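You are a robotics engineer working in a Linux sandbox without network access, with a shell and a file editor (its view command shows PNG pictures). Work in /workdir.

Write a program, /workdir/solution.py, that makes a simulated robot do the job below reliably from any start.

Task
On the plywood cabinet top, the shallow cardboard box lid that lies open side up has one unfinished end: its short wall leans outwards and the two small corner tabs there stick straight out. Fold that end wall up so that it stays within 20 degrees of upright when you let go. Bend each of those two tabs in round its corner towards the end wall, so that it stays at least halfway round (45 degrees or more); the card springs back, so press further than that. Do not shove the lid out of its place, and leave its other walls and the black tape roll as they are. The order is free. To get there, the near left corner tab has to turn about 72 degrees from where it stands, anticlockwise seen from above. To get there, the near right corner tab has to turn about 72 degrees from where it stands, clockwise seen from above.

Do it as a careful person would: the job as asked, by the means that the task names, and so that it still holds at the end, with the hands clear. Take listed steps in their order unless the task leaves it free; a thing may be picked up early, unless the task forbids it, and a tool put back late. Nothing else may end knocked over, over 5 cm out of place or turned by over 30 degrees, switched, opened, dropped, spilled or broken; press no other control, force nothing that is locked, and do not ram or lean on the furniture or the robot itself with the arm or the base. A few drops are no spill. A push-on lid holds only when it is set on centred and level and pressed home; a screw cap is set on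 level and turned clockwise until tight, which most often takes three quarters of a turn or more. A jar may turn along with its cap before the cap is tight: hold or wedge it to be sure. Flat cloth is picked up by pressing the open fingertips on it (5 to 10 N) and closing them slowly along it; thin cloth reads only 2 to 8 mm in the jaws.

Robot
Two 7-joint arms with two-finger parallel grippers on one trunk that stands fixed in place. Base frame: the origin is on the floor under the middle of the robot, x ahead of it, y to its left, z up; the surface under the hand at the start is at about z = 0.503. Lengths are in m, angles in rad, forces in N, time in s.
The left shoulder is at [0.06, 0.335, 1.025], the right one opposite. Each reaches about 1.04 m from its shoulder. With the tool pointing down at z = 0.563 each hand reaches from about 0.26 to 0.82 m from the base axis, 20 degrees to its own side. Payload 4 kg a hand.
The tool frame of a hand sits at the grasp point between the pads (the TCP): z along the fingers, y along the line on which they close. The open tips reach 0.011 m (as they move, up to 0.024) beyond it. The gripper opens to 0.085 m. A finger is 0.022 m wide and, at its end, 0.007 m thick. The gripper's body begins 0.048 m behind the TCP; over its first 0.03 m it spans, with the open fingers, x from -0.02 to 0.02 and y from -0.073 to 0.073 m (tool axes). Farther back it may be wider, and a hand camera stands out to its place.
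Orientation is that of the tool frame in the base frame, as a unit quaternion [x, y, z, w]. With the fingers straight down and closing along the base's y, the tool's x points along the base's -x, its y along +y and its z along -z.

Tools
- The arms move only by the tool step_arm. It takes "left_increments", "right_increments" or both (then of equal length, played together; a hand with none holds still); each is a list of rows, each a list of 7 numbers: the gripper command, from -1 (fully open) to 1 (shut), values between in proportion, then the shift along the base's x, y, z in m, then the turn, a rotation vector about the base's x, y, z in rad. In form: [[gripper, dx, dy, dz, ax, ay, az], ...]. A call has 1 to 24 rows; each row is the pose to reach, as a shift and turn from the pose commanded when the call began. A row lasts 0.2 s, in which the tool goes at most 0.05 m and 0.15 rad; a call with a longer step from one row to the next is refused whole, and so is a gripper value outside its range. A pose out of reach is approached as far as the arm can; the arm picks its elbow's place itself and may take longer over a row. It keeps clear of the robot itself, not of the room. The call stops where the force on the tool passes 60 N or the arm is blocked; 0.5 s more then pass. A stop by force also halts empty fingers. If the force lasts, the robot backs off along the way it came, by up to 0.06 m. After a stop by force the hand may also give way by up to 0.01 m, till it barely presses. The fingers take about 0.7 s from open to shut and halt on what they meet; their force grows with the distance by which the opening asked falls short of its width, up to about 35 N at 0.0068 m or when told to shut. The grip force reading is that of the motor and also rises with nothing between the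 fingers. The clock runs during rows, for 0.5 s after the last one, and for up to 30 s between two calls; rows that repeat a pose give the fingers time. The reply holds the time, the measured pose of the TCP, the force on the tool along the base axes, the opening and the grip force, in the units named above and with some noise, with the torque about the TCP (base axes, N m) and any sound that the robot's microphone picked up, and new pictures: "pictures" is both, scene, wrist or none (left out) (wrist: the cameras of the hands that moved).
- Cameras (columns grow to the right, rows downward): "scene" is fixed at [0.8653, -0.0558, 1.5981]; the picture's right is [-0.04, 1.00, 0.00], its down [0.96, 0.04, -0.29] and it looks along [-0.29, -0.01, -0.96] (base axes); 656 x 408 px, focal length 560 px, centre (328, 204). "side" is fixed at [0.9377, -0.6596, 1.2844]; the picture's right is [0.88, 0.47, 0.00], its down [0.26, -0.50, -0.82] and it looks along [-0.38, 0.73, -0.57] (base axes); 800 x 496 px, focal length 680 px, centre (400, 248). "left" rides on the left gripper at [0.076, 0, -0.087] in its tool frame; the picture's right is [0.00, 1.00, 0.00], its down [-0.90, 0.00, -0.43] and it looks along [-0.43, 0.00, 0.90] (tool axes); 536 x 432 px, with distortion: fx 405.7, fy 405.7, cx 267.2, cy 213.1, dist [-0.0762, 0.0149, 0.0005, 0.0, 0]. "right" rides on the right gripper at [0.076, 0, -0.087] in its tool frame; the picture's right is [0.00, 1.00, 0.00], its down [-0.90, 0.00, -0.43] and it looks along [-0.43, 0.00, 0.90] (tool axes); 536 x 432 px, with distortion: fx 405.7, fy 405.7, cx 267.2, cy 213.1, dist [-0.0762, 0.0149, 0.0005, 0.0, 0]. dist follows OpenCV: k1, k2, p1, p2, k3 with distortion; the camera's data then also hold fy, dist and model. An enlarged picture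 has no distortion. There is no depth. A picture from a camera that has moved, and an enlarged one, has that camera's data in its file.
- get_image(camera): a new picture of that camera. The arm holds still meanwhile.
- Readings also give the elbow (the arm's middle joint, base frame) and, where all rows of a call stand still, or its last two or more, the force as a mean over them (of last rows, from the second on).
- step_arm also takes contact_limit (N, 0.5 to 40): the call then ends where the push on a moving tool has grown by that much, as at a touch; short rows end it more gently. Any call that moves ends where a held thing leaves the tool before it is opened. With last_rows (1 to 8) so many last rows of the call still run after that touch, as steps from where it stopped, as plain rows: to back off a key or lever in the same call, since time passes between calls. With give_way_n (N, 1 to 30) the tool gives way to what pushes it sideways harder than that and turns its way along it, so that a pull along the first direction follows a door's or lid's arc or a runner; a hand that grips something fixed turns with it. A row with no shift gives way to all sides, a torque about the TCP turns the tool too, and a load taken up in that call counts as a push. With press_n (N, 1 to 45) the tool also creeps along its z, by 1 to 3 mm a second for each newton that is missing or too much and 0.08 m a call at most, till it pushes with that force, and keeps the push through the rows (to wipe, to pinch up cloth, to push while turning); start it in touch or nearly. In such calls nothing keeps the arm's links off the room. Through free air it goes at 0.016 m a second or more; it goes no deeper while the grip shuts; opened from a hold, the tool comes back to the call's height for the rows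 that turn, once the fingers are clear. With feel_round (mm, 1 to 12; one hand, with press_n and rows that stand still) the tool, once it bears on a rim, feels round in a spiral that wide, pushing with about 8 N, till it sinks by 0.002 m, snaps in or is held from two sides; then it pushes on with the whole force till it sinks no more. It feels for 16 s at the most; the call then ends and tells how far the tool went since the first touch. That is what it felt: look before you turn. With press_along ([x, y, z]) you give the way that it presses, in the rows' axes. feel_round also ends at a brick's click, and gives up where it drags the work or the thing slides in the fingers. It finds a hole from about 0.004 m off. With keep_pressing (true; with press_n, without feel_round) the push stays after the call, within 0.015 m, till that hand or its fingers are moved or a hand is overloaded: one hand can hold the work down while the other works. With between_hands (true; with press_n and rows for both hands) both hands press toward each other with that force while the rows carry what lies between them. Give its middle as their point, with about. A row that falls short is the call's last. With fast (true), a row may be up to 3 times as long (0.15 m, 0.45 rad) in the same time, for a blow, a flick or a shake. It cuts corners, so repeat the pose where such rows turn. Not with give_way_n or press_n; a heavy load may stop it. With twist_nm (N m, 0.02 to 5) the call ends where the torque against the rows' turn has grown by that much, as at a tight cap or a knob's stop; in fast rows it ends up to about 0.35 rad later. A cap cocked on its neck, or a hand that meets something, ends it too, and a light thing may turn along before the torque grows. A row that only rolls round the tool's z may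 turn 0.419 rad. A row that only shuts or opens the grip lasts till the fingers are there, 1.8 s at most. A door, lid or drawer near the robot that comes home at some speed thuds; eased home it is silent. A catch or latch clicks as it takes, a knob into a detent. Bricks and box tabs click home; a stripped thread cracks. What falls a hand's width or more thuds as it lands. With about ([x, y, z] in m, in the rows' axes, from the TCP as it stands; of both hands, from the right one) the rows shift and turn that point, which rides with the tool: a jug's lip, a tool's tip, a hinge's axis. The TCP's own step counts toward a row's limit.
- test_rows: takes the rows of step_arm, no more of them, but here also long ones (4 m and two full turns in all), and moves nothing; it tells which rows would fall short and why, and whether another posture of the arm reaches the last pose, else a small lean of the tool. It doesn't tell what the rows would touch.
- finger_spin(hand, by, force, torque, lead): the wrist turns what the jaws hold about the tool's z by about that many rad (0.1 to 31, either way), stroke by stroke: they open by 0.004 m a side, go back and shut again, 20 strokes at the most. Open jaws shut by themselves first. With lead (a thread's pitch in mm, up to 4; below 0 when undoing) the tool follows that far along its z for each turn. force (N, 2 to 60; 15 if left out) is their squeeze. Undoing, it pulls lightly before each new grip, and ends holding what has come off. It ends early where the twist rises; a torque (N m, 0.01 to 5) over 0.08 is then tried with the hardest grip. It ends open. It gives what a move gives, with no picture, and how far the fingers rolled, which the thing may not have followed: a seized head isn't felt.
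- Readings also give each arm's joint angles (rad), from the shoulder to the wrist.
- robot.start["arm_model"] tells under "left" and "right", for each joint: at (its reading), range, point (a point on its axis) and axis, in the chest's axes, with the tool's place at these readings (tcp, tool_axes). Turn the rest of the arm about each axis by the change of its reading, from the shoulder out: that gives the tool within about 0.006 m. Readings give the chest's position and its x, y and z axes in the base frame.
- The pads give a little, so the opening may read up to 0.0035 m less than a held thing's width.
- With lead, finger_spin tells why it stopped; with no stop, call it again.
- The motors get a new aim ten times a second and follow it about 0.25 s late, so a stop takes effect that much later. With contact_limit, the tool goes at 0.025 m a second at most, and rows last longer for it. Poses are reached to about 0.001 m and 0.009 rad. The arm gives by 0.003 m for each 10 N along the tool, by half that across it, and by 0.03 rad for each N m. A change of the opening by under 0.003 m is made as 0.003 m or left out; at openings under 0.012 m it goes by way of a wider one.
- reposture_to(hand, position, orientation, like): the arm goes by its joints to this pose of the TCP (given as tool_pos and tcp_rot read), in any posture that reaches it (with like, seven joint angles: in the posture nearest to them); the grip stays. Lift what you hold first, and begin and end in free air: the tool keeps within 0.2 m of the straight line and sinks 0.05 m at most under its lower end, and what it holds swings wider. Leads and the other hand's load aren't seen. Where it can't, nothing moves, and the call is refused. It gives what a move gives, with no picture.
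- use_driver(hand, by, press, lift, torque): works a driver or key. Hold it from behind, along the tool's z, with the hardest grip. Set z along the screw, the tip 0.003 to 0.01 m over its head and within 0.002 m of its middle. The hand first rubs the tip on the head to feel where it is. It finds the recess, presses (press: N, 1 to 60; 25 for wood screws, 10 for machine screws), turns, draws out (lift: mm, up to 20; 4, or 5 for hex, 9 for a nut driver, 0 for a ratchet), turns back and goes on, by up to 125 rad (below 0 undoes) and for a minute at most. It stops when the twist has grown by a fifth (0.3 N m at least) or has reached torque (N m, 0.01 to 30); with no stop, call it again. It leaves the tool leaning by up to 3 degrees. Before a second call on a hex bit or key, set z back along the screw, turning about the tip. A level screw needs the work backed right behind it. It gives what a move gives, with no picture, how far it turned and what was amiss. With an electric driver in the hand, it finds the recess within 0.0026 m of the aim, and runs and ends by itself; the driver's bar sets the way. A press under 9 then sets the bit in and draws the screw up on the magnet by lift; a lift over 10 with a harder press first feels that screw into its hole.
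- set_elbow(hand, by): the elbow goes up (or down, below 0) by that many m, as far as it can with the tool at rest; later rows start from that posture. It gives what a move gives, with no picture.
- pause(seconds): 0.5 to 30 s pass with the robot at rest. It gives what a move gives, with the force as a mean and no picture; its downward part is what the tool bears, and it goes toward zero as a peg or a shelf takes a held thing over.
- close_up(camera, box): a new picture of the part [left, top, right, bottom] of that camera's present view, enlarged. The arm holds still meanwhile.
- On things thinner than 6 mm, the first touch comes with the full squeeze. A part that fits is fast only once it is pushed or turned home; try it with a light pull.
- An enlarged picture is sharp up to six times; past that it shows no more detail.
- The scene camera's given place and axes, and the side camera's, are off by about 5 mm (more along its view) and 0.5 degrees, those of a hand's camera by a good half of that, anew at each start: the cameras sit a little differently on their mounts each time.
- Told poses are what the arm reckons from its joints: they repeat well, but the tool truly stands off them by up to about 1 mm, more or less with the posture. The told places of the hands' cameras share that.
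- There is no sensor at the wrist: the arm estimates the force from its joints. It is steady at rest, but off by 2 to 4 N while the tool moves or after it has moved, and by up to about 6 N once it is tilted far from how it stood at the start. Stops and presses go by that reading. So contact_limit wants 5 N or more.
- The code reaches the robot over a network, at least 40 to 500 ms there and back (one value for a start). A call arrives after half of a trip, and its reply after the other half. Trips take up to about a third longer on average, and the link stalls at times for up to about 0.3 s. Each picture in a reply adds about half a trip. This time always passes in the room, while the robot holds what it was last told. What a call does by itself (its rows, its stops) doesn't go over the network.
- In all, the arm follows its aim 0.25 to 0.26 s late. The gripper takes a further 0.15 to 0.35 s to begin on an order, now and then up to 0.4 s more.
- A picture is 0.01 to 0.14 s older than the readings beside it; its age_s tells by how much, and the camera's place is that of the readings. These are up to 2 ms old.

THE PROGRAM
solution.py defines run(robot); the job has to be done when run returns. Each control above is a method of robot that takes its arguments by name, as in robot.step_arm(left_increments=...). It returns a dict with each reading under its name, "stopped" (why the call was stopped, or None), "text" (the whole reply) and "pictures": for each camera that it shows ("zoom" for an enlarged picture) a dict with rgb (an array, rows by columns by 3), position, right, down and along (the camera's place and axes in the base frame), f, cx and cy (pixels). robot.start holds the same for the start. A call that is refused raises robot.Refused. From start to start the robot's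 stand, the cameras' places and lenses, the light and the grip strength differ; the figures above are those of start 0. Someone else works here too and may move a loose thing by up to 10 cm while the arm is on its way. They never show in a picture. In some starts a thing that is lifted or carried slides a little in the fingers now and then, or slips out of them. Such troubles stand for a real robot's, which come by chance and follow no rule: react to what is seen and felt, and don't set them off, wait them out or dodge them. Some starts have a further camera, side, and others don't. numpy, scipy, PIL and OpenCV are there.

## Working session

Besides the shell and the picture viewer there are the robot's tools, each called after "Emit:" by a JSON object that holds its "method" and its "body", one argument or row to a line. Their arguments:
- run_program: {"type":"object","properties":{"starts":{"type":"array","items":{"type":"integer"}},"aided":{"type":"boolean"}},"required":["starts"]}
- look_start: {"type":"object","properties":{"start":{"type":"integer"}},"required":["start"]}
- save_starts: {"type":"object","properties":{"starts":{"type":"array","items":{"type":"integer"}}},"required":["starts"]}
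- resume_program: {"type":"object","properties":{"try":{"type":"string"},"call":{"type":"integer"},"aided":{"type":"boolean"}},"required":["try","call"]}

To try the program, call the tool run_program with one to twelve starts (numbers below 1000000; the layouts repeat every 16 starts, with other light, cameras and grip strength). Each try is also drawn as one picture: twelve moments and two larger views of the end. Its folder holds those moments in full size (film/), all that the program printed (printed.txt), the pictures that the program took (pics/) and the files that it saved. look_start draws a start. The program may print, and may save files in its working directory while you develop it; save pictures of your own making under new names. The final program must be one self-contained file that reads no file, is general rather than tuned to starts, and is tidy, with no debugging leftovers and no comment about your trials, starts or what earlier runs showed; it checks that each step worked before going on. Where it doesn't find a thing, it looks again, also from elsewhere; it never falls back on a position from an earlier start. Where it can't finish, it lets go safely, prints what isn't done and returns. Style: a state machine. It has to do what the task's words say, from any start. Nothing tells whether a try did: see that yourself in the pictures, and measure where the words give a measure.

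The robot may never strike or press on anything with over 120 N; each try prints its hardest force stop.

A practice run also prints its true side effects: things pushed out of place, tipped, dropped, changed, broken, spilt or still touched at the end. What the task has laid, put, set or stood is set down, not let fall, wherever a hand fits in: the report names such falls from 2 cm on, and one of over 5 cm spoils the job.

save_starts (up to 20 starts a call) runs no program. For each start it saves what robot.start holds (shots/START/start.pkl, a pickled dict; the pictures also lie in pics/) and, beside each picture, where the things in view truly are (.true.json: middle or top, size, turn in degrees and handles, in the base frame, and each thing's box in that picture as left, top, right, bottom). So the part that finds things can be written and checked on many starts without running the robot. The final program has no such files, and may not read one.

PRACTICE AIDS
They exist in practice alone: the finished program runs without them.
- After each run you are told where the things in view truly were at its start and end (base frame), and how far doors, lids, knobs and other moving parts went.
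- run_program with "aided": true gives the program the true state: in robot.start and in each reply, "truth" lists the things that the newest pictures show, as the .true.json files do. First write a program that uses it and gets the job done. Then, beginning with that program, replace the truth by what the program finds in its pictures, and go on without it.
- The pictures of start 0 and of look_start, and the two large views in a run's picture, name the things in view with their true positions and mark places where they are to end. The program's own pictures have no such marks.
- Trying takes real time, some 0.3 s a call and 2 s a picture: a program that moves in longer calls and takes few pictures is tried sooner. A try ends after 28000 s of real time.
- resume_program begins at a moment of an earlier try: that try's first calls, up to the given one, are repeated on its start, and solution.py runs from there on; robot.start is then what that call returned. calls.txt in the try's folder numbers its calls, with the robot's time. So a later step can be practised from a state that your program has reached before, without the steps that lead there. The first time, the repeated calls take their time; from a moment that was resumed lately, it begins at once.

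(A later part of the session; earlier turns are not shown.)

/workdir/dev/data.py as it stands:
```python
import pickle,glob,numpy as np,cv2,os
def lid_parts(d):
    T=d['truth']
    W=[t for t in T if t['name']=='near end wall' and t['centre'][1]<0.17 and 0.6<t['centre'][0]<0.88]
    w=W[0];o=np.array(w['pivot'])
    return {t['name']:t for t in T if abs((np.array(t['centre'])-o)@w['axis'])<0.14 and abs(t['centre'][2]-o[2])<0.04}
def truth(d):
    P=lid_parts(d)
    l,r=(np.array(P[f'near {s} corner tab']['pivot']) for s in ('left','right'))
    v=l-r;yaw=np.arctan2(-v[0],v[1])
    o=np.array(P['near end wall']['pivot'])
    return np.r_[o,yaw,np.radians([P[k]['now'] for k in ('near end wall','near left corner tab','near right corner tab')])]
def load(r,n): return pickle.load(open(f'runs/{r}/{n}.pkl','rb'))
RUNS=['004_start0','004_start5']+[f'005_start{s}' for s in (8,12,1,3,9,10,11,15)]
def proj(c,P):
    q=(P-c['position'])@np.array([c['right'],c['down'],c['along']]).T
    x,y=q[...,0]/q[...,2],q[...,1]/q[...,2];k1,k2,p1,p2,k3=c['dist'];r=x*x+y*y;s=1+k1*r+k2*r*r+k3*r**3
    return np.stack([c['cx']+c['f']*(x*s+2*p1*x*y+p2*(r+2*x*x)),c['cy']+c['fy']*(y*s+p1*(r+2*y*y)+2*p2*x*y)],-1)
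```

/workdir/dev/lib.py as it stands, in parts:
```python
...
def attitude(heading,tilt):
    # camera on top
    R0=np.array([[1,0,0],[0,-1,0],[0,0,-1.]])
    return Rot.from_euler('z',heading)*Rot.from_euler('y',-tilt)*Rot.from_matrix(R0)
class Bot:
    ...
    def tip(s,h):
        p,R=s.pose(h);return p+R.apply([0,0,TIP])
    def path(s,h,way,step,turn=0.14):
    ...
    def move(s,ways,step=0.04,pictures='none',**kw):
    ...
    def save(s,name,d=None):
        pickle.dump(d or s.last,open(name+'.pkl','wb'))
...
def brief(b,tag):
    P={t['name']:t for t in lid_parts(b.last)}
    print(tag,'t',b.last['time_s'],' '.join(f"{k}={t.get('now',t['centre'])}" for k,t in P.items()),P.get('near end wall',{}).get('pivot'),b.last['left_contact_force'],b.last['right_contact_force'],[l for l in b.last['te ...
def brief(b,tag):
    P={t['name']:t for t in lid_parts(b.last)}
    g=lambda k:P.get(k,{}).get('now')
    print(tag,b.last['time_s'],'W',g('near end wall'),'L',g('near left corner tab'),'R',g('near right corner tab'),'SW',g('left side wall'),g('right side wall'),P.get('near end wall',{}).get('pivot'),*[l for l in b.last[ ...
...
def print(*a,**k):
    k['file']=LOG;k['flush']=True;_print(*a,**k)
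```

View /workdir/dev/t.png

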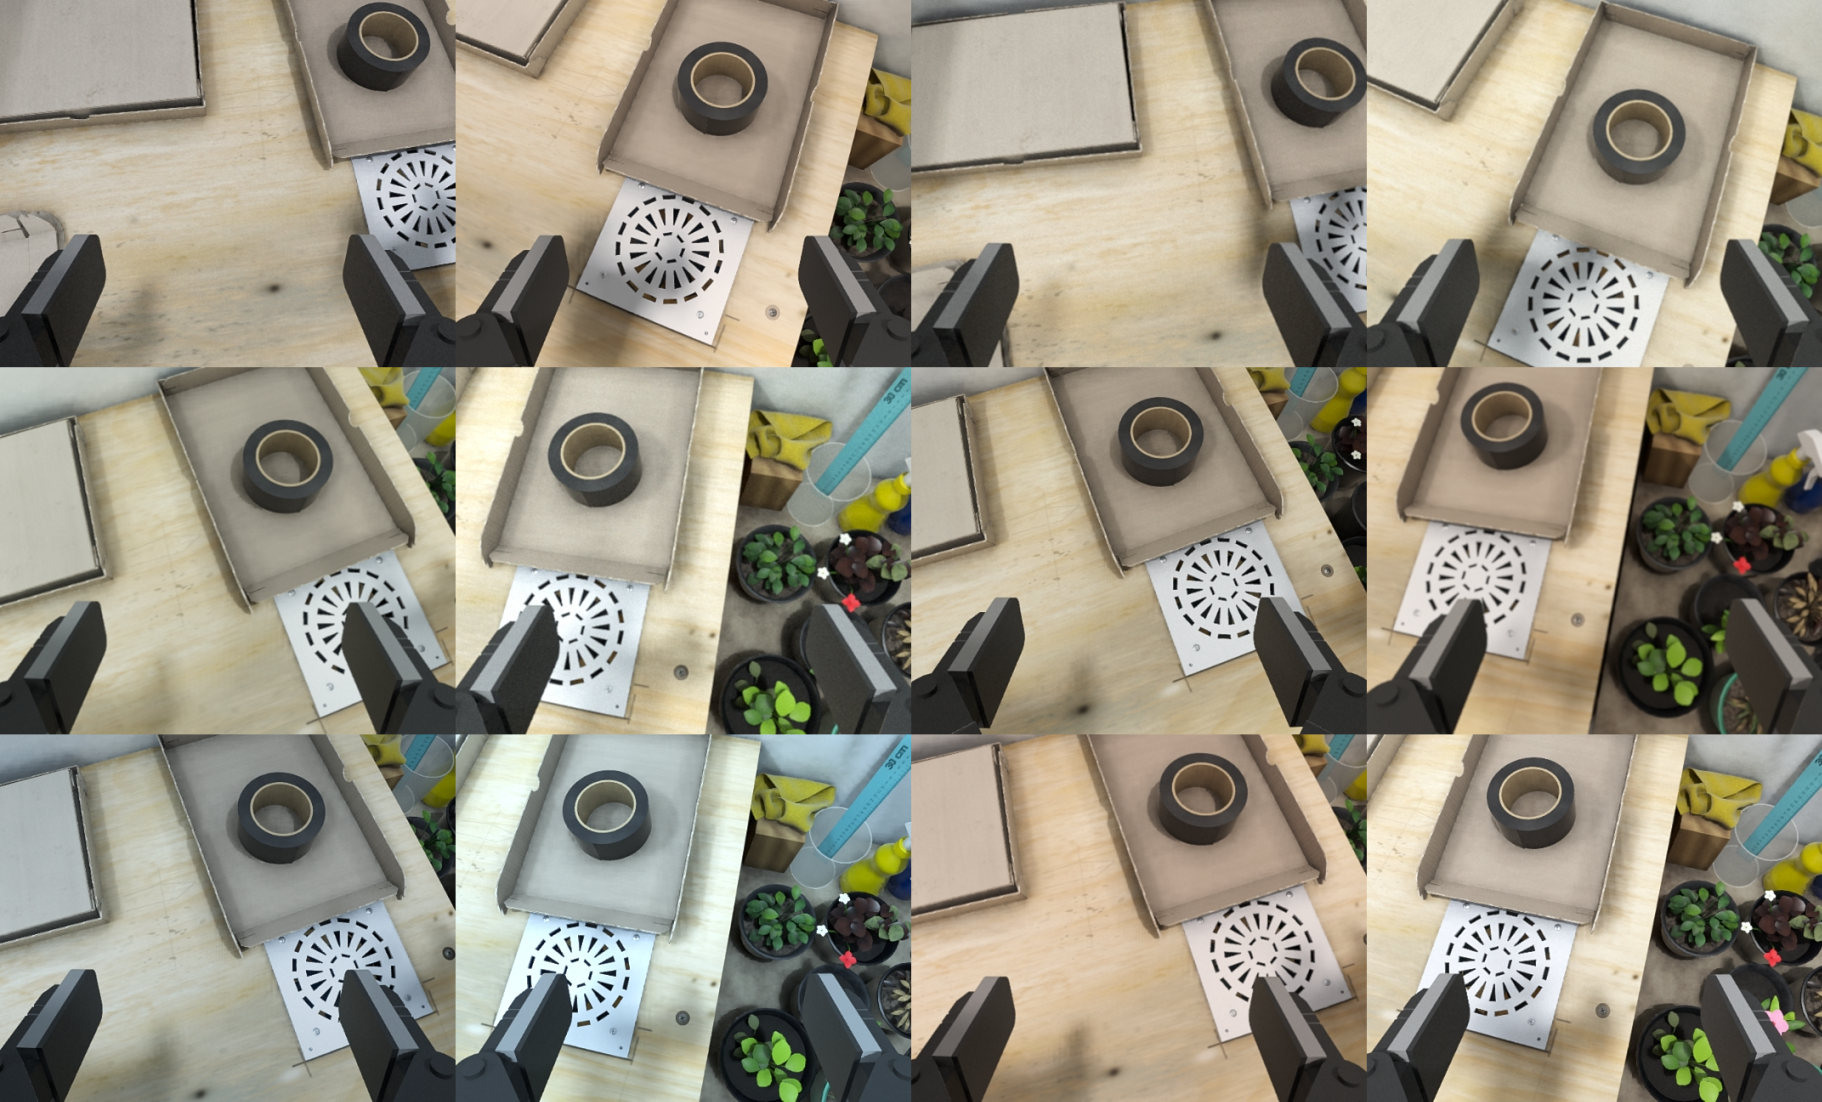

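View /workdir/dev/scenes.png

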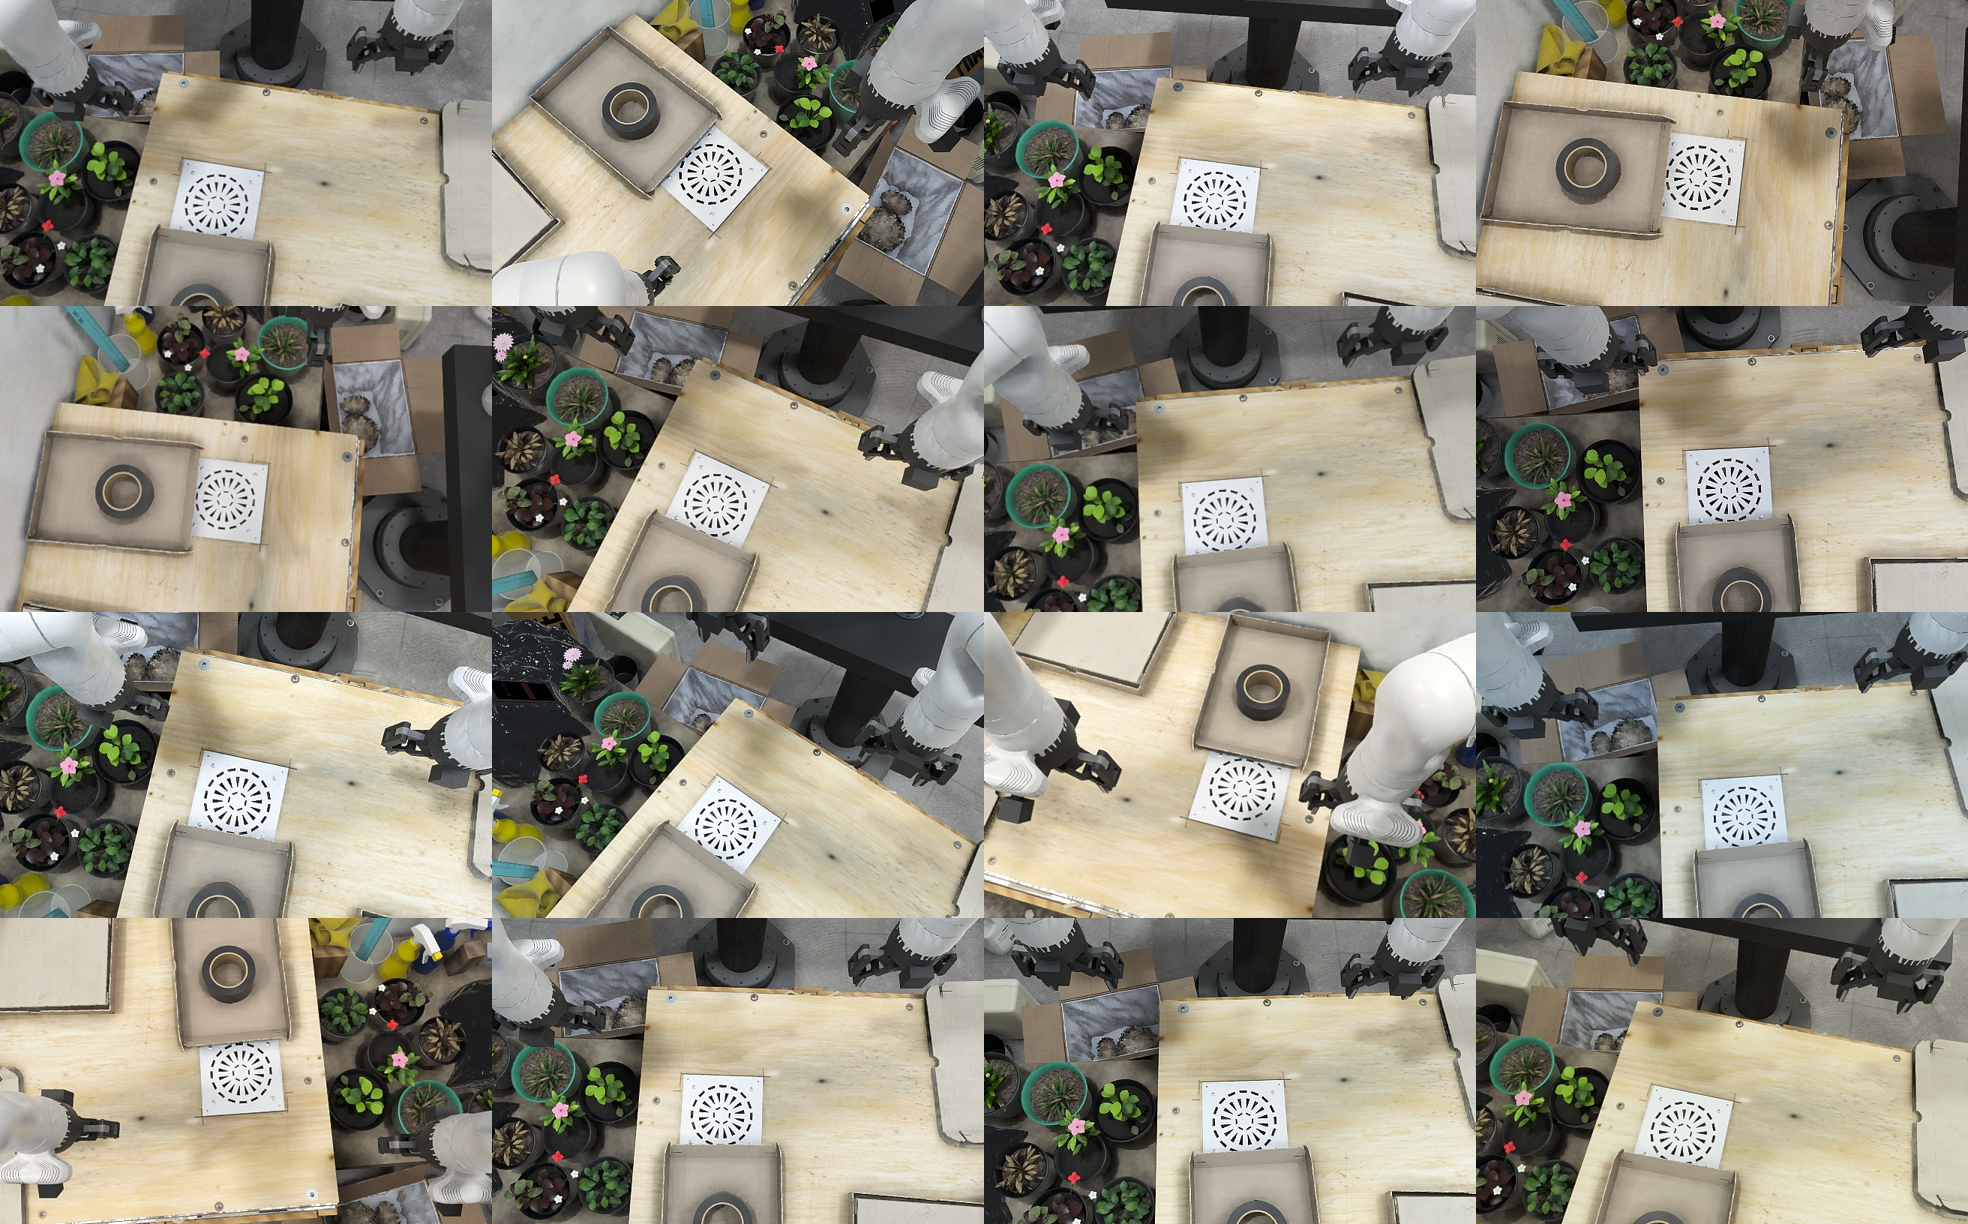

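```bash
cd /workdir && cat > dev/e4.py <<'E'
def run(robot):
    b=Bot(robot);d=np.radians
    S=(('left',1),('right',-1))
    ways={}
    for h,sg in S:
        mid=np.array([0.55,sg*0.24,0.98])
        m=robot.start['arm_model'][h];way=-np.sign(m['at'][6]*m['axis'][6][2])
        ways[h]=[(mid,attitude(d(180+90*way),0))]
    for name,x,y,dy,z,hd,tl in (('s0',0.68,0,0.13,1.08,12,50),('s1',0.68,-0.15,0.13,1.08,12,50),('s2',0.68,0.15,0.13,1.08,12,50),('s3',0.55,0,0.13,1.08,12,50)):
        for h,sg in S: ways.setdefault(h,[]).append((np.array([x,y+sg*dy,z]),attitude(d(-sg*hd),d(tl))))
        b.move(ways,pictures='wrist');brief(b,name);b.save(name)
        print('   miss',[np.linalg.norm(b.tip(h)-ways[h][-1][0]).round(4) for h,sg in S],b.last['left_joint angles'],b.last['right_joint angles'])
        ways={}
E
cat dev/lib.py dev/e4.py > solution.py
```

```text
(no output)
```

Emit:
{"method": "run_program", "body": {
  "starts": [0,2,4,5,6,7,13,14],
  "aided": true
}}

```text
start 0: the program ran to its end; ended at 15 s after 5 calls; force stops 0; side effects: none; picture: runs/006_start0/film.png
truly, at the start (base frame, m): near end wall middle [0.794, -0.129, 0.737], turned to 42.1 degrees (shut 90.0, open 0.0); near left corner tab middle [0.802, -0.014, 0.741], turned to 3.0 degrees (shut 92.0, open 0.0); near right corner tab middle [0.781, -0.244, 0.741], turned to 3.0 degrees (shut 92.0, open 0.0); near left corner tab middle [0.476, 0.38, 0.733], turned to 0.0 degrees (shut 92.0, open 0.0); near left corner tab middle [0.477, 0.377, 0.729], turned to -0.0 degrees (shut 92.0, open 0.0); near left corner tab middle [0.476, 0.378, 0.726], turned to -0.0 degrees (shut 92.0, open 0.0); near left corner tab middle [0.473, 0.382, 0.724], turned to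 0.0 degrees (shut 92.0, open 0.0); left side wall middle [0.642, 0.368, 0.734], turned to -8.5 degrees (shut 90.0, open 0.0); vent fan rotor middle [0.718, -0.127, 0.668], turned to 0.0 degrees (shut 0.0, open 360.0); left side wall middle [0.641, 0.364, 0.726], turned to -0.0 degrees (shut 90.0, open 0.0); left side wall middle [0.643, 0.367, 0.729], turned to -0.0 degrees (shut 90.0, open 0.0); left side wall middle [0.639, 0.368, 0.724], turned to -0.0 degrees (shut 90.0, open 0.0); wooden turn catch middle [0.417, 0.111, 0.644], turned to -0.0 degrees (shut 0.0, open 90.0); potted seedling middle [0.623, -0.401, 0.6], turned -97.0 degrees; right side wall middle [0.954, -0.26, 0.742], turned to 82.4 degrees (shut 90.0, open 0.0); far left corner tab middle [0.805, 0.361, 0.743], turned to -46.0 degrees (shut 92.0, open 0.0)
truly, at the end (base frame, m): near end wall middle [0.794, -0.129, 0.737], turned to 42.1 degrees (shut 90.0, open 0.0); near left corner tab middle [0.802, -0.014, 0.741], turned to 3.0 degrees (shut 92.0, open 0.0); near right corner tab middle [0.781, -0.244, 0.741], turned to 3.0 degrees (shut 92.0, open 0.0); near left corner tab middle [0.476, 0.38, 0.733], turned to 0.0 degrees (shut 92.0, open 0.0); near left corner tab middle [0.477, 0.377, 0.729], turned to -0.0 degrees (shut 92.0, open 0.0); left side wall middle [0.642, 0.368, 0.734], turned to -8.5 degrees (shut 90.0, open 0.0); left side wall middle [0.641, 0.364, 0.726], turned to -0.0 degrees (shut 90.0, open 0.0); left side wall middle [0.643, 0.367, 0.729], turned to -0.0 degrees (shut 90.0, open 0.0)
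truly, parts that move: near end wall turns from 90 (shut) to 0 (open) degrees: 42.1 at the start, 42.1 to 42.1 on the way, 42.1 at the end; near left corner tab turns from 92 (shut) to 0 (open) degrees: 3 at the start, 3 to 3 on the way, 3 at the end; near right corner tab turns from 92 (shut) to 0 (open) degrees: 3 at the start, 3 to 3 on the way, 3 at the end; near left corner tab turns from 92 (shut) to 0 (open) degrees: 0 at the start, 0 to 0 on the way, 0 at the end; near left corner tab turns from 92 (shut) to 0 (open) degrees: -0 at the start, -0 to -0 on the way, -0 at the end; near left corner tab turns from 92 (shut) to 0 (open) degrees: -0 at the start, -0 to -0 on the way, -0 at the end; near left corner tab turns from 92 (shut) to 0 (open) degrees: 0 at the start, 0 to 0 on the way, 0 at the end; left side wall turns from 90 (shut) to 0 (open) degrees: -8.5 at the start, -8.5 to -8.5 on the way, -8.5 at the end

start 2: the program ran to its end; ended at 15 s after 5 calls; force stops 0; side effects: none; picture: runs/006_start2/film.png
truly, at the start (base frame, m): near end wall middle [0.754, -0.122, 0.728], turned to 42.1 degrees (shut 90.0, open 0.0); near left corner tab middle [0.754, -0.007, 0.731], turned to 3.0 degrees (shut 92.0, open 0.0); near right corner tab middle [0.749, -0.238, 0.731], turned to 3.0 degrees (shut 92.0, open 0.0); left side wall middle [0.57, 0.364, 0.724], turned to -8.5 degrees (shut 90.0, open 0.0); left side wall middle [0.57, 0.36, 0.717], turned to -0.0 degrees (shut 90.0, open 0.0); left side wall middle [0.572, 0.363, 0.719], turned to -0.0 degrees (shut 90.0, open 0.0); left side wall middle [0.567, 0.363, 0.715], turned to -0.0 degrees (shut 90.0, open 0.0); near left corner tab middle [0.404, 0.365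, 0.724], turned to 0.0 degrees (shut 92.0, open 0.0); near left corner tab middle [0.405, 0.363, 0.719], turned to -0.0 degrees (shut 92.0, open 0.0); wooden turn catch middle [0.362, 0.093, 0.634], turned to -0.0 degrees (shut 0.0, open 90.0); far left corner tab middle [0.733, 0.368, 0.733], turned to -46.0 degrees (shut 92.0, open 0.0); far left corner tab middle [0.736, 0.361, 0.717], turned to -0.0 degrees (shut 92.0, open 0.0); potted seedling middle [0.601, -0.405, 0.59], turned -93.0 degrees; far left corner tab middle [0.738, 0.367, 0.719], turned to -0.0 degrees (shut 92.0, open 0.0); vent fan rotor middle [0.678, -0.125, 0.658], turned to 0.0 degrees (shut 0.0, open 360.0); green flowerpot middle [0.547, -0.566, 0.56], turned -93.0 degrees
truly, at the end (base frame, m): near end wall middle [0.754, -0.122, 0.728], turned to 42.1 degrees (shut 90.0, open 0.0); near left corner tab middle [0.754, -0.007, 0.731], turned to 3.0 degrees (shut 92.0, open 0.0); near right corner tab middle [0.749, -0.238, 0.731], turned to 3.0 degrees (shut 92.0, open 0.0); left side wall middle [0.57, 0.364, 0.724], turned to -8.5 degrees (shut 90.0, open 0.0); left side wall middle [0.572, 0.363, 0.719], turned to -0.0 degrees (shut 90.0, open 0.0); left side wall middle [0.57, 0.36, 0.717], turned to -0.0 degrees (shut 90.0, open 0.0)
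truly, parts that move: near end wall turns from 90 (shut) to 0 (open) degrees: 42.1 at the start, 42.1 to 42.1 on the way, 42.1 at the end; near left corner tab turns from 92 (shut) to 0 (open) degrees: 3 at the start, 3 to 3 on the way, 3 at the end; near right corner tab turns from 92 (shut) to 0 (open) degrees: 3 at the start, 3 to 3 on the way, 3 at the end; left side wall turns from 90 (shut) to 0 (open) degrees: -8.5 at the start, -8.5 to -8.5 on the way, -8.5 at the end; left side wall turns from 90 (shut) to 0 (open) degrees: -0 at the start, -0 to -0 on the way, -0 at the end; left side wall turns from 90 (shut) to 0 (open) degrees: -0 at the start, -0 to -0 on the way, -0 at the end; left side wall turns from 90 (shut) to 0 (open) degrees: -0 at the start, -0 to -0 on the way, -0 at the end; near left corner tab turns from 92 (shut) to 0 (open) degrees: 0 at the start, 0 to 0 on the way, 0 at the end

start 4: the program ran to its end; ended at 14 s after 5 calls; force stops 0; side effects: none; picture: runs/006_start4/film.png
truly, at the start (base frame, m): near end wall middle [0.75, -0.076, 0.727], turned to 42.1 degrees (shut 90.0, open 0.0); near left corner tab middle [0.751, 0.039, 0.731], turned to 3.0 degrees (shut 92.0, open 0.0); near right corner tab middle [0.744, -0.191, 0.731], turned to 3.0 degrees (shut 92.0, open 0.0); left side wall middle [0.57, 0.412, 0.723], turned to -8.5 degrees (shut 90.0, open 0.0); left side wall middle [0.571, 0.411, 0.718], turned to -0.0 degrees (shut 90.0, open 0.0); left side wall middle [0.569, 0.408, 0.716], turned to -0.0 degrees (shut 90.0, open 0.0); left side wall middle [0.566, 0.411, 0.714], turned to -0.0 degrees (shut 90.0, open 0.0); far left corner tab middle [0.732, 0.414, 0.732], turned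 to -46.0 degrees (shut 92.0, open 0.0); far left corner tab middle [0.736, 0.407, 0.716], turned to -0.0 degrees (shut 92.0, open 0.0); far left corner tab middle [0.738, 0.413, 0.718], turned to -0.0 degrees (shut 92.0, open 0.0); near left corner tab middle [0.404, 0.414, 0.723], turned to 0.0 degrees (shut 92.0, open 0.0); near left corner tab middle [0.405, 0.412, 0.718], turned to -0.0 degrees (shut 92.0, open 0.0); near left corner tab middle [0.854, 0.182, 0.731], turned to 89.2 degrees (shut 92.0, open 0.0); near right corner tab middle [0.864, 0.187, 0.736], turned to 89.2 degrees (shut 92.0, open 0.0); left side wall middle [0.859, 0.343, 0.731], turned to 82.4 degrees (shut 90.0, open 0.0); right side wall middle [0.866, 0.34, 0.734], turned to 89.5 degrees (shut 90.0, open 0.0)
truly, at the end (base frame, m): near end wall middle [0.75, -0.076, 0.727], turned to 42.1 degrees (shut 90.0, open 0.0); near left corner tab middle [0.751, 0.039, 0.731], turned to 3.0 degrees (shut 92.0, open 0.0); near right corner tab middle [0.744, -0.191, 0.731], turned to 3.0 degrees (shut 92.0, open 0.0)
truly, parts that move: near end wall turns from 90 (shut) to 0 (open) degrees: 42.1 at the start, 42.1 to 42.1 on the way, 42.1 at the end; near left corner tab turns from 92 (shut) to 0 (open) degrees: 3 at the start, 3 to 3 on the way, 3 at the end; near right corner tab turns from 92 (shut) to 0 (open) degrees: 3 at the start, 3 to 3 on the way, 3 at the end; left side wall turns from 90 (shut) to 0 (open) degrees: -8.5 at the start, -8.5 to -8.5 on the way, -8.5 at the end; left side wall turns from 90 (shut) to 0 (open) degrees: -0 at the start, -0 to -0 on the way, -0 at the end; left side wall turns from 90 (shut) to 0 (open) degrees: -0 at the start, -0 to -0 on the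 way, -0 at the end; left side wall turns from 90 (shut) to 0 (open) degrees: -0 at the start, -0 to -0 on the way, -0 at the end; far left corner tab turns from 92 (shut) to 0 (open) degrees: -46 at the start, -46 to -46 on the way, -46 at the end

start 5: the program ran to its end; ended at 18 s after 5 calls; force stops 0; side effects: none; picture: runs/006_start5/film.png
truly, at the start (base frame, m): near end wall middle [0.737, -0.145, 0.725], turned to 42.1 degrees (shut 90.0, open 0.0); near left corner tab middle [0.744, -0.03, 0.729], turned to 3.0 degrees (shut 92.0, open 0.0); near right corner tab middle [0.725, -0.26, 0.729], turned to 3.0 degrees (shut 92.0, open 0.0); left side wall middle [0.581, 0.35, 0.721], turned to -8.5 degrees (shut 90.0, open 0.0); left side wall middle [0.58, 0.346, 0.714], turned to -0.0 degrees (shut 90.0, open 0.0); left side wall middle [0.582, 0.349, 0.716], turned to -0.0 degrees (shut 90.0, open 0.0); left side wall middle [0.577, 0.35, 0.712], turned to -0.0 degrees (shut 90.0, open 0.0); near left corner tab middle [0.415, 0.361, 0.721], turned to 0.0 degrees (shut 92.0, open 0.0); near left corner tab middle [0.415, 0.358, 0.716], turned to -0.0 degrees (shut 92.0, open 0.0); wooden turn catch middle [0.358, 0.092, 0.632], turned to -0.0 degrees (shut 0.0, open 90.0); far left corner tab middle [0.743, 0.345, 0.731], turned to -46.0 degrees (shut 92.0, open 0.0); far left corner tab middle [0.746, 0.338, 0.714], turned to -0.0 degrees (shut 92.0, open 0.0); far left corner tab middle [0.748, 0.344, 0.716], turned to -0.0 degrees (shut 92.0, open 0.0); near left corner tab middle [0.854, 0.107, 0.729], turned to 89.2 degrees (shut 92.0, open 0.0); near right corner tab middle [0.864, 0.112, 0.734], turned to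 89.2 degrees (shut 92.0, open 0.0); vent fan rotor middle [0.661, -0.143, 0.656], turned to 0.0 degrees (shut 0.0, open 360.0)
truly, at the end (base frame, m): near end wall middle [0.737, -0.145, 0.725], turned to 42.1 degrees (shut 90.0, open 0.0); near left corner tab middle [0.744, -0.03, 0.729], turned to 3.0 degrees (shut 92.0, open 0.0); near right corner tab middle [0.725, -0.26, 0.729], turned to 3.0 degrees (shut 92.0, open 0.0); left side wall middle [0.581, 0.35, 0.721], turned to -8.5 degrees (shut 90.0, open 0.0); left side wall middle [0.582, 0.349, 0.716], turned to -0.0 degrees (shut 90.0, open 0.0); left side wall middle [0.58, 0.346, 0.714], turned to -0.0 degrees (shut 90.0, open 0.0); left side wall middle [0.577, 0.35, 0.712], turned to -0.0 degrees (shut 90.0, open 0.0)
truly, parts that move: near end wall turns from 90 (shut) to 0 (open) degrees: 42.1 at the start, 42.1 to 42.1 on the way, 42.1 at the end; near left corner tab turns from 92 (shut) to 0 (open) degrees: 3 at the start, 3 to 3 on the way, 3 at the end; near right corner tab turns from 92 (shut) to 0 (open) degrees: 3 at the start, 3 to 3 on the way, 3 at the end; left side wall turns from 90 (shut) to 0 (open) degrees: -8.5 at the start, -8.5 to -8.5 on the way, -8.5 at the end; left side wall turns from 90 (shut) to 0 (open) degrees: -0 at the start, -0 to -0 on the way, -0 at the end; left side wall turns from 90 (shut) to 0 (open) degrees: -0 at the start, -0 to -0 on the way, -0 at the end; left side wall turns from 90 (shut) to 0 (open) degrees: -0 at the start, -0 to -0 on the way, -0 at the end; near left corner tab turns from 92 (shut) to 0 (open) degrees: 0 at the start, 0 to 0 on the way, 0 at the end

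start 6: the program ran to its end; ended at 14 s after 4 calls; force stops 0; side effects: none; picture: runs/006_start6/film.png
truly, at the start (base frame, m): near end wall middle [0.791, -0.036, 0.739], turned to 42.1 degrees (shut 90.0, open 0.0); near left corner tab middle [0.783, 0.079, 0.743], turned to 3.0 degrees (shut 92.0, open 0.0); near right corner tab middle [0.792, -0.152, 0.743], turned to 3.0 degrees (shut 92.0, open 0.0); near left corner tab middle [0.409, 0.427, 0.735], turned to 0.0 degrees (shut 92.0, open 0.0); near left corner tab middle [0.41, 0.425, 0.73], turned to -0.0 degrees (shut 92.0, open 0.0); left side wall middle [0.575, 0.437, 0.735], turned to -8.5 degrees (shut 90.0, open 0.0); near left corner tab middle [0.409, 0.425, 0.728], turned to -0.0 degrees (shut 92.0, open 0.0); left side wall middle [0.575, 0.433, 0.728], turned to -0.0 degrees (shut 90.0, open 0.0); left side wall middle [0.577, 0.436, 0.73], turned to -0.0 degrees (shut 90.0, open 0.0); near left corner tab middle [0.406, 0.429, 0.726], turned to 0.0 degrees (shut 92.0, open 0.0); vent fan rotor middle [0.714, -0.044, 0.67], turned to 0.0 degrees (shut 0.0, open 360.0); wooden turn catch middle [0.385, 0.153, 0.646], turned to -0.0 degrees (shut 0.0, open 90.0); potted seedling middle [0.656, -0.328, 0.601], turned -89.0 degrees; far left corner tab middle [0.737, 0.451, 0.745], turned to -46.0 degrees (shut 92.0, open 0.0); far left corner tab middle [0.741, 0.444, 0.728], turned to -0.0 degrees (shut 92.0, open 0.0); far left corner tab middle [0.742, 0.451, 0.73], turned to -0.0 degrees (shut 92.0, open 0.0)
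truly, at the end (base frame, m): near end wall middle [0.791, -0.036, 0.739], turned to 42.1 degrees (shut 90.0, open 0.0); near left corner tab middle [0.783, 0.079, 0.743], turned to 3.0 degrees (shut 92.0, open 0.0); near right corner tab middle [0.792, -0.152, 0.743], turned to 3.0 degrees (shut 92.0, open 0.0)
truly, parts that move: near end wall turns from 90 (shut) to 0 (open) degrees: 42.1 at the start, 42.1 to 42.1 on the way, 42.1 at the end; near left corner tab turns from 92 (shut) to 0 (open) degrees: 3 at the start, 3 to 3 on the way, 3 at the end; near right corner tab turns from 92 (shut) to 0 (open) degrees: 3 at the start, 3 to 3 on the way, 3 at the end; near left corner tab turns from 92 (shut) to 0 (open) degrees: 0 at the start, 0 to 0 on the way, 0 at the end; near left corner tab turns from 92 (shut) to 0 (open) degrees: -0 at the start, -0 to -0 on the way, -0 at the end; left side wall turns from 90 (shut) to 0 (open) degrees: -8.5 at the start, -8.5 to -8.5 on the way, -8.5 at the end; near left corner tab turns from 92 (shut) to 0 (open) degrees: -0 at the start, -0 to -0 on the way, -0 at the end; left side wall turns from 90 (shut) to 0 (open) degrees: -0 at the start, -0 to -0 on the way, -0 at the end

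start 7: the program ran to its end; ended at 14 s after 4 calls; force stops 0; side effects: none; picture: runs/006_start7/film.png
truly, at the start (base frame, m): near end wall middle [0.76, -0.075, 0.742], turned to 42.1 degrees (shut 90.0, open 0.0); near left corner tab middle [0.763, 0.04, 0.746], turned to 3.0 degrees (shut 92.0, open 0.0); near right corner tab middle [0.752, -0.19, 0.746], turned to 3.0 degrees (shut 92.0, open 0.0); left side wall middle [0.587, 0.415, 0.738], turned to -8.5 degrees (shut 90.0, open 0.0); left side wall middle [0.586, 0.411, 0.731], turned to -0.0 degrees (shut 90.0, open 0.0); left side wall middle [0.588, 0.414, 0.733], turned to -0.0 degrees (shut 90.0, open 0.0); near left corner tab middle [0.421, 0.42, 0.738], turned to 0.0 degrees (shut 92.0, open 0.0); near left corner tab middle [0.422, 0.418, 0.733], turned to -0.0 degrees (shut 92.0, open 0.0); left side wall middle [0.583, 0.415, 0.729], turned to -0.0 degrees (shut 90.0, open 0.0); near left corner tab middle [0.42, 0.418, 0.731], turned to -0.0 degrees (shut 92.0, open 0.0); wooden turn catch middle [0.373, 0.149, 0.649], turned to -0.0 degrees (shut 0.0, open 90.0); far left corner tab middle [0.749, 0.415, 0.747], turned to -46.0 degrees (shut 92.0, open 0.0); vent fan rotor middle [0.684, -0.076, 0.673], turned to 0.0 degrees (shut 0.0, open 360.0); far left corner tab middle [0.753, 0.408, 0.731], turned to -0.0 degrees (shut 92.0, open 0.0); far left corner tab middle [0.755, 0.415, 0.733], turned to -0.0 degrees (shut 92.0, open 0.0); flat tray blank middle [0.589, 0.543, 0.735], turned 89.0 degrees
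truly, at the end (base frame, m): near end wall middle [0.76, -0.075, 0.742], turned to 42.1 degrees (shut 90.0, open 0.0); near left corner tab middle [0.763, 0.04, 0.746], turned to 3.0 degrees (shut 92.0, open 0.0); near right corner tab middle [0.752, -0.19, 0.746], turned to 3.0 degrees (shut 92.0, open 0.0)
truly, parts that move: near end wall turns from 90 (shut) to 0 (open) degrees: 42.1 at the start, 42.1 to 42.1 on the way, 42.1 at the end; near left corner tab turns from 92 (shut) to 0 (open) degrees: 3 at the start, 3 to 3 on the way, 3 at the end; near right corner tab turns from 92 (shut) to 0 (open) degrees: 3 at the start, 3 to 3 on the way, 3 at the end; left side wall turns from 90 (shut) to 0 (open) degrees: -8.5 at the start, -8.5 to -8.5 on the way, -8.5 at the end; left side wall turns from 90 (shut) to 0 (open) degrees: -0 at the start, -0 to -0 on the way, -0 at the end; left side wall turns from 90 (shut) to 0 (open) degrees: -0 at the start, -0 to -0 on the way, -0 at the end; near left corner tab turns from 92 (shut) to 0 (open) degrees: 0 at the start, 0 to 0 on the way, 0 at the end; near left corner tab turns from 92 (shut) to 0 (open) degrees: -0 at the start, -0 to -0 on the way, -0 at the end

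start 13: the program ran to its end; ended at 13 s after 4 calls; force stops 0; side effects: none; picture: runs/006_start13/film.png
truly, at the start (base frame, m): near end wall middle [0.767, -0.064, 0.74], turned to 42.1 degrees (shut 90.0, open 0.0); near left corner tab middle [0.767, 0.051, 0.744], turned to 3.0 degrees (shut 92.0, open 0.0); near right corner tab middle [0.761, -0.179, 0.744], turned to 3.0 degrees (shut 92.0, open 0.0); left side wall middle [0.583, 0.422, 0.736], turned to -8.5 degrees (shut 90.0, open 0.0); near left corner tab middle [0.416, 0.424, 0.736], turned to 0.0 degrees (shut 92.0, open 0.0); left side wall middle [0.582, 0.418, 0.729], turned to -0.0 degrees (shut 90.0, open 0.0); near left corner tab middle [0.417, 0.421, 0.731], turned to -0.0 degrees (shut 92.0, open 0.0); left side wall middle [0.584, 0.421, 0.731], turned to -0.0 degrees (shut 90.0, open 0.0); near left corner tab middle [0.416, 0.421, 0.729], turned to -0.0 degrees (shut 92.0, open 0.0); near left corner tab middle [0.413, 0.425, 0.727], turned to 0.0 degrees (shut 92.0, open 0.0); wooden turn catch middle [0.375, 0.151, 0.646], turned to -0.0 degrees (shut 0.0, open 90.0); vent fan rotor middle [0.69, -0.066, 0.67], turned to 0.0 degrees (shut 0.0, open 360.0); far left corner tab middle [0.745, 0.426, 0.745], turned to -46.0 degrees (shut 92.0, open 0.0); far left corner tab middle [0.749, 0.419, 0.729], turned to -0.0 degrees (shut 92.0, open 0.0); far left corner tab middle [0.75, 0.425, 0.731], turned to -0.0 degrees (shut 92.0, open 0.0); potted seedling middle [0.613, -0.346, 0.602], turned -93.0 degrees
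truly, at the end (base frame, m): near end wall middle [0.767, -0.064, 0.74], turned to 42.1 degrees (shut 90.0, open 0.0); near left corner tab middle [0.767, 0.051, 0.744], turned to 3.0 degrees (shut 92.0, open 0.0); near right corner tab middle [0.761, -0.179, 0.744], turned to 3.0 degrees (shut 92.0, open 0.0)
truly, parts that move: near end wall turns from 90 (shut) to 0 (open) degrees: 42.1 at the start, 42.1 to 42.1 on the way, 42.1 at the end; near left corner tab turns from 92 (shut) to 0 (open) degrees: 3 at the start, 3 to 3 on the way, 3 at the end; near right corner tab turns from 92 (shut) to 0 (open) degrees: 3 at the start, 3 to 3 on the way, 3 at the end; left side wall turns from 90 (shut) to 0 (open) degrees: -8.5 at the start, -8.5 to -8.5 on the way, -8.5 at the end; near left corner tab turns from 92 (shut) to 0 (open) degrees: 0 at the start, 0 to 0 on the way, 0 at the end; left side wall turns from 90 (shut) to 0 (open) degrees: -0 at the start, -0 to -0 on the way, -0 at the end; near left corner tab turns from 92 (shut) to 0 (open) degrees: -0 at the start, -0 to -0 on the way, -0 at the end; left side wall turns from 90 (shut) to 0 (open) degrees: -0 at the start, -0 to -0 on the way, -0 at the end

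start 14: the program ran to its end; ended at 15 s after 4 calls; force stops 0; side effects: none; picture: runs/006_start14/film.png
truly, at the start (base frame, m): near end wall middle [0.777, -0.044, 0.734], turned to 42.1 degrees (shut 90.0, open 0.0); near left corner tab middle [0.765, 0.071, 0.738], turned to 3.0 degrees (shut 92.0, open 0.0); near right corner tab middle [0.783, -0.159, 0.738], turned to 3.0 degrees (shut 92.0, open 0.0); left side wall middle [0.543, 0.42, 0.731], turned to -8.5 degrees (shut 90.0, open 0.0); left side wall middle [0.543, 0.416, 0.723], turned to -0.0 degrees (shut 90.0, open 0.0); left side wall middle [0.544, 0.419, 0.725], turned to -0.0 degrees (shut 90.0, open 0.0); wooden turn catch middle [0.365, 0.129, 0.641], turned to -0.0 degrees (shut 0.0, open 90.0); near left corner tab middle [0.377, 0.404, 0.73], turned to 0.0 degrees (shut 92.0, open 0.0); near left corner tab middle [0.379, 0.402, 0.725], turned to -0.0 degrees (shut 92.0, open 0.0); far left corner tab middle [0.704, 0.441, 0.74], turned to -46.0 degrees (shut 92.0, open 0.0); near left corner tab middle [0.851, 0.224, 0.738], turned to 89.2 degrees (shut 92.0, open 0.0); far left corner tab middle [0.708, 0.434, 0.723], turned to -0.0 degrees (shut 92.0, open 0.0); vent fan rotor middle [0.701, -0.054, 0.665], turned to 0.0 degrees (shut 0.0, open 360.0); far left corner tab middle [0.709, 0.441, 0.725], turned to -0.0 degrees (shut 92.0, open 0.0); near right corner tab middle [0.861, 0.23, 0.743], turned to 89.2 degrees (shut 92.0, open 0.0); left side wall middle [0.838, 0.385, 0.738], turned to 82.4 degrees (shut 90.0, open 0.0)
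truly, at the end (base frame, m): near end wall middle [0.777, -0.044, 0.734], turned to 42.1 degrees (shut 90.0, open 0.0); near left corner tab middle [0.765, 0.071, 0.738], turned to 3.0 degrees (shut 92.0, open 0.0); near right corner tab middle [0.783, -0.159, 0.738], turned to 3.0 degrees (shut 92.0, open 0.0)
truly, parts that move: near end wall turns from 90 (shut) to 0 (open) degrees: 42.1 at the start, 42.1 to 42.1 on the way, 42.1 at the end; near left corner tab turns from 92 (shut) to 0 (open) degrees: 3 at the start, 3 to 3 on the way, 3 at the end; near right corner tab turns from 92 (shut) to 0 (open) degrees: 3 at the start, 3 to 3 on the way, 3 at the end; left side wall turns from 90 (shut) to 0 (open) degrees: -8.5 at the start, -8.5 to -8.5 on the way, -8.5 at the end; left side wall turns from 90 (shut) to 0 (open) degrees: -0 at the start, -0 to -0 on the way, -0 at the end; left side wall turns from 90 (shut) to 0 (open) degrees: -0 at the start, -0 to -0 on the way, -0 at the end; wooden turn catch turns from 0 (shut) to 90 (open) degrees: -0 at the start, -0 to -0 on the way, -0 at the end; near left corner tab turns from 92 (shut) to 0 (open) degrees: 0 at the start, 0 to 0 on the way, 0 at the end
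```

```bash
cd /workdir; cat runs/006_start5/log.txt; cat > dev/t4.py <<'E'
import sys;sys.path.insert(0,'dev')
from data import *
out=[]
for r,n in (('006_start5','s0'),('006_start5','s1'),('006_start6','s0'),('006_start6','s3')):
    d=load(r,n);out.append(np.hstack([d['pictures'][h]['rgb'] for h in ('left','right')]))
im=np.vstack([np.hstack(out[i:i+2]) for i in (0,2)])
cv2.imwrite('dev/t.png',cv2.resize(im,None,fx=.85,fy=.85,interpolation=cv2.INTER_AREA)[...,::-1])
E
python dev/t4.py
```

```text
s0 8.3 W 42.1 L 3.0 R 3.0 SW None None [0.75, -0.146, 0.713]
   miss [np.float64(0.0007), np.float64(0.0009)] [0.674, 0.278, 0.386, 1.752, 0.01, 0.264, -0.147] [0.552, 0.274, 0.236, 1.752, 0.168, 0.253, -0.286]
s1 10.9 W 42.1 L 3.0 R 3.0 SW 82.4 82.4 [0.75, -0.146, 0.713]
   miss [np.float64(0.0011), np.float64(0.0012)] [1.077, 0.485, 0.625, 1.503, 0.115, 0.415, -0.511] [-0.309, 0.237, -0.372, 1.817, -0.258, 0.251, 0.419]
s2 14.6 W 42.1 L 3.0 R 3.0 SW None None [0.75, -0.146, 0.713]
   miss [np.float64(0.0016), np.float64(0.0014)] [-0.178, 0.223, -0.211, 1.82, -0.421, 0.264, 0.559] [0.986, 0.461, 0.482, 1.499, 0.29, 0.429, -0.641]
s3 17.6 W 42.1 L 3.0 R 3.0 SW None None [0.75, -0.146, 0.713]
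   miss [np.float64(0.0007), np.float64(0.0001)] [0.716, 0.009, 0.175, 2.066, 0.853, 0.33, -1.045] [1.342, -0.01, 0.805, 2.08, 0.873, 0.335, -1.052]
```

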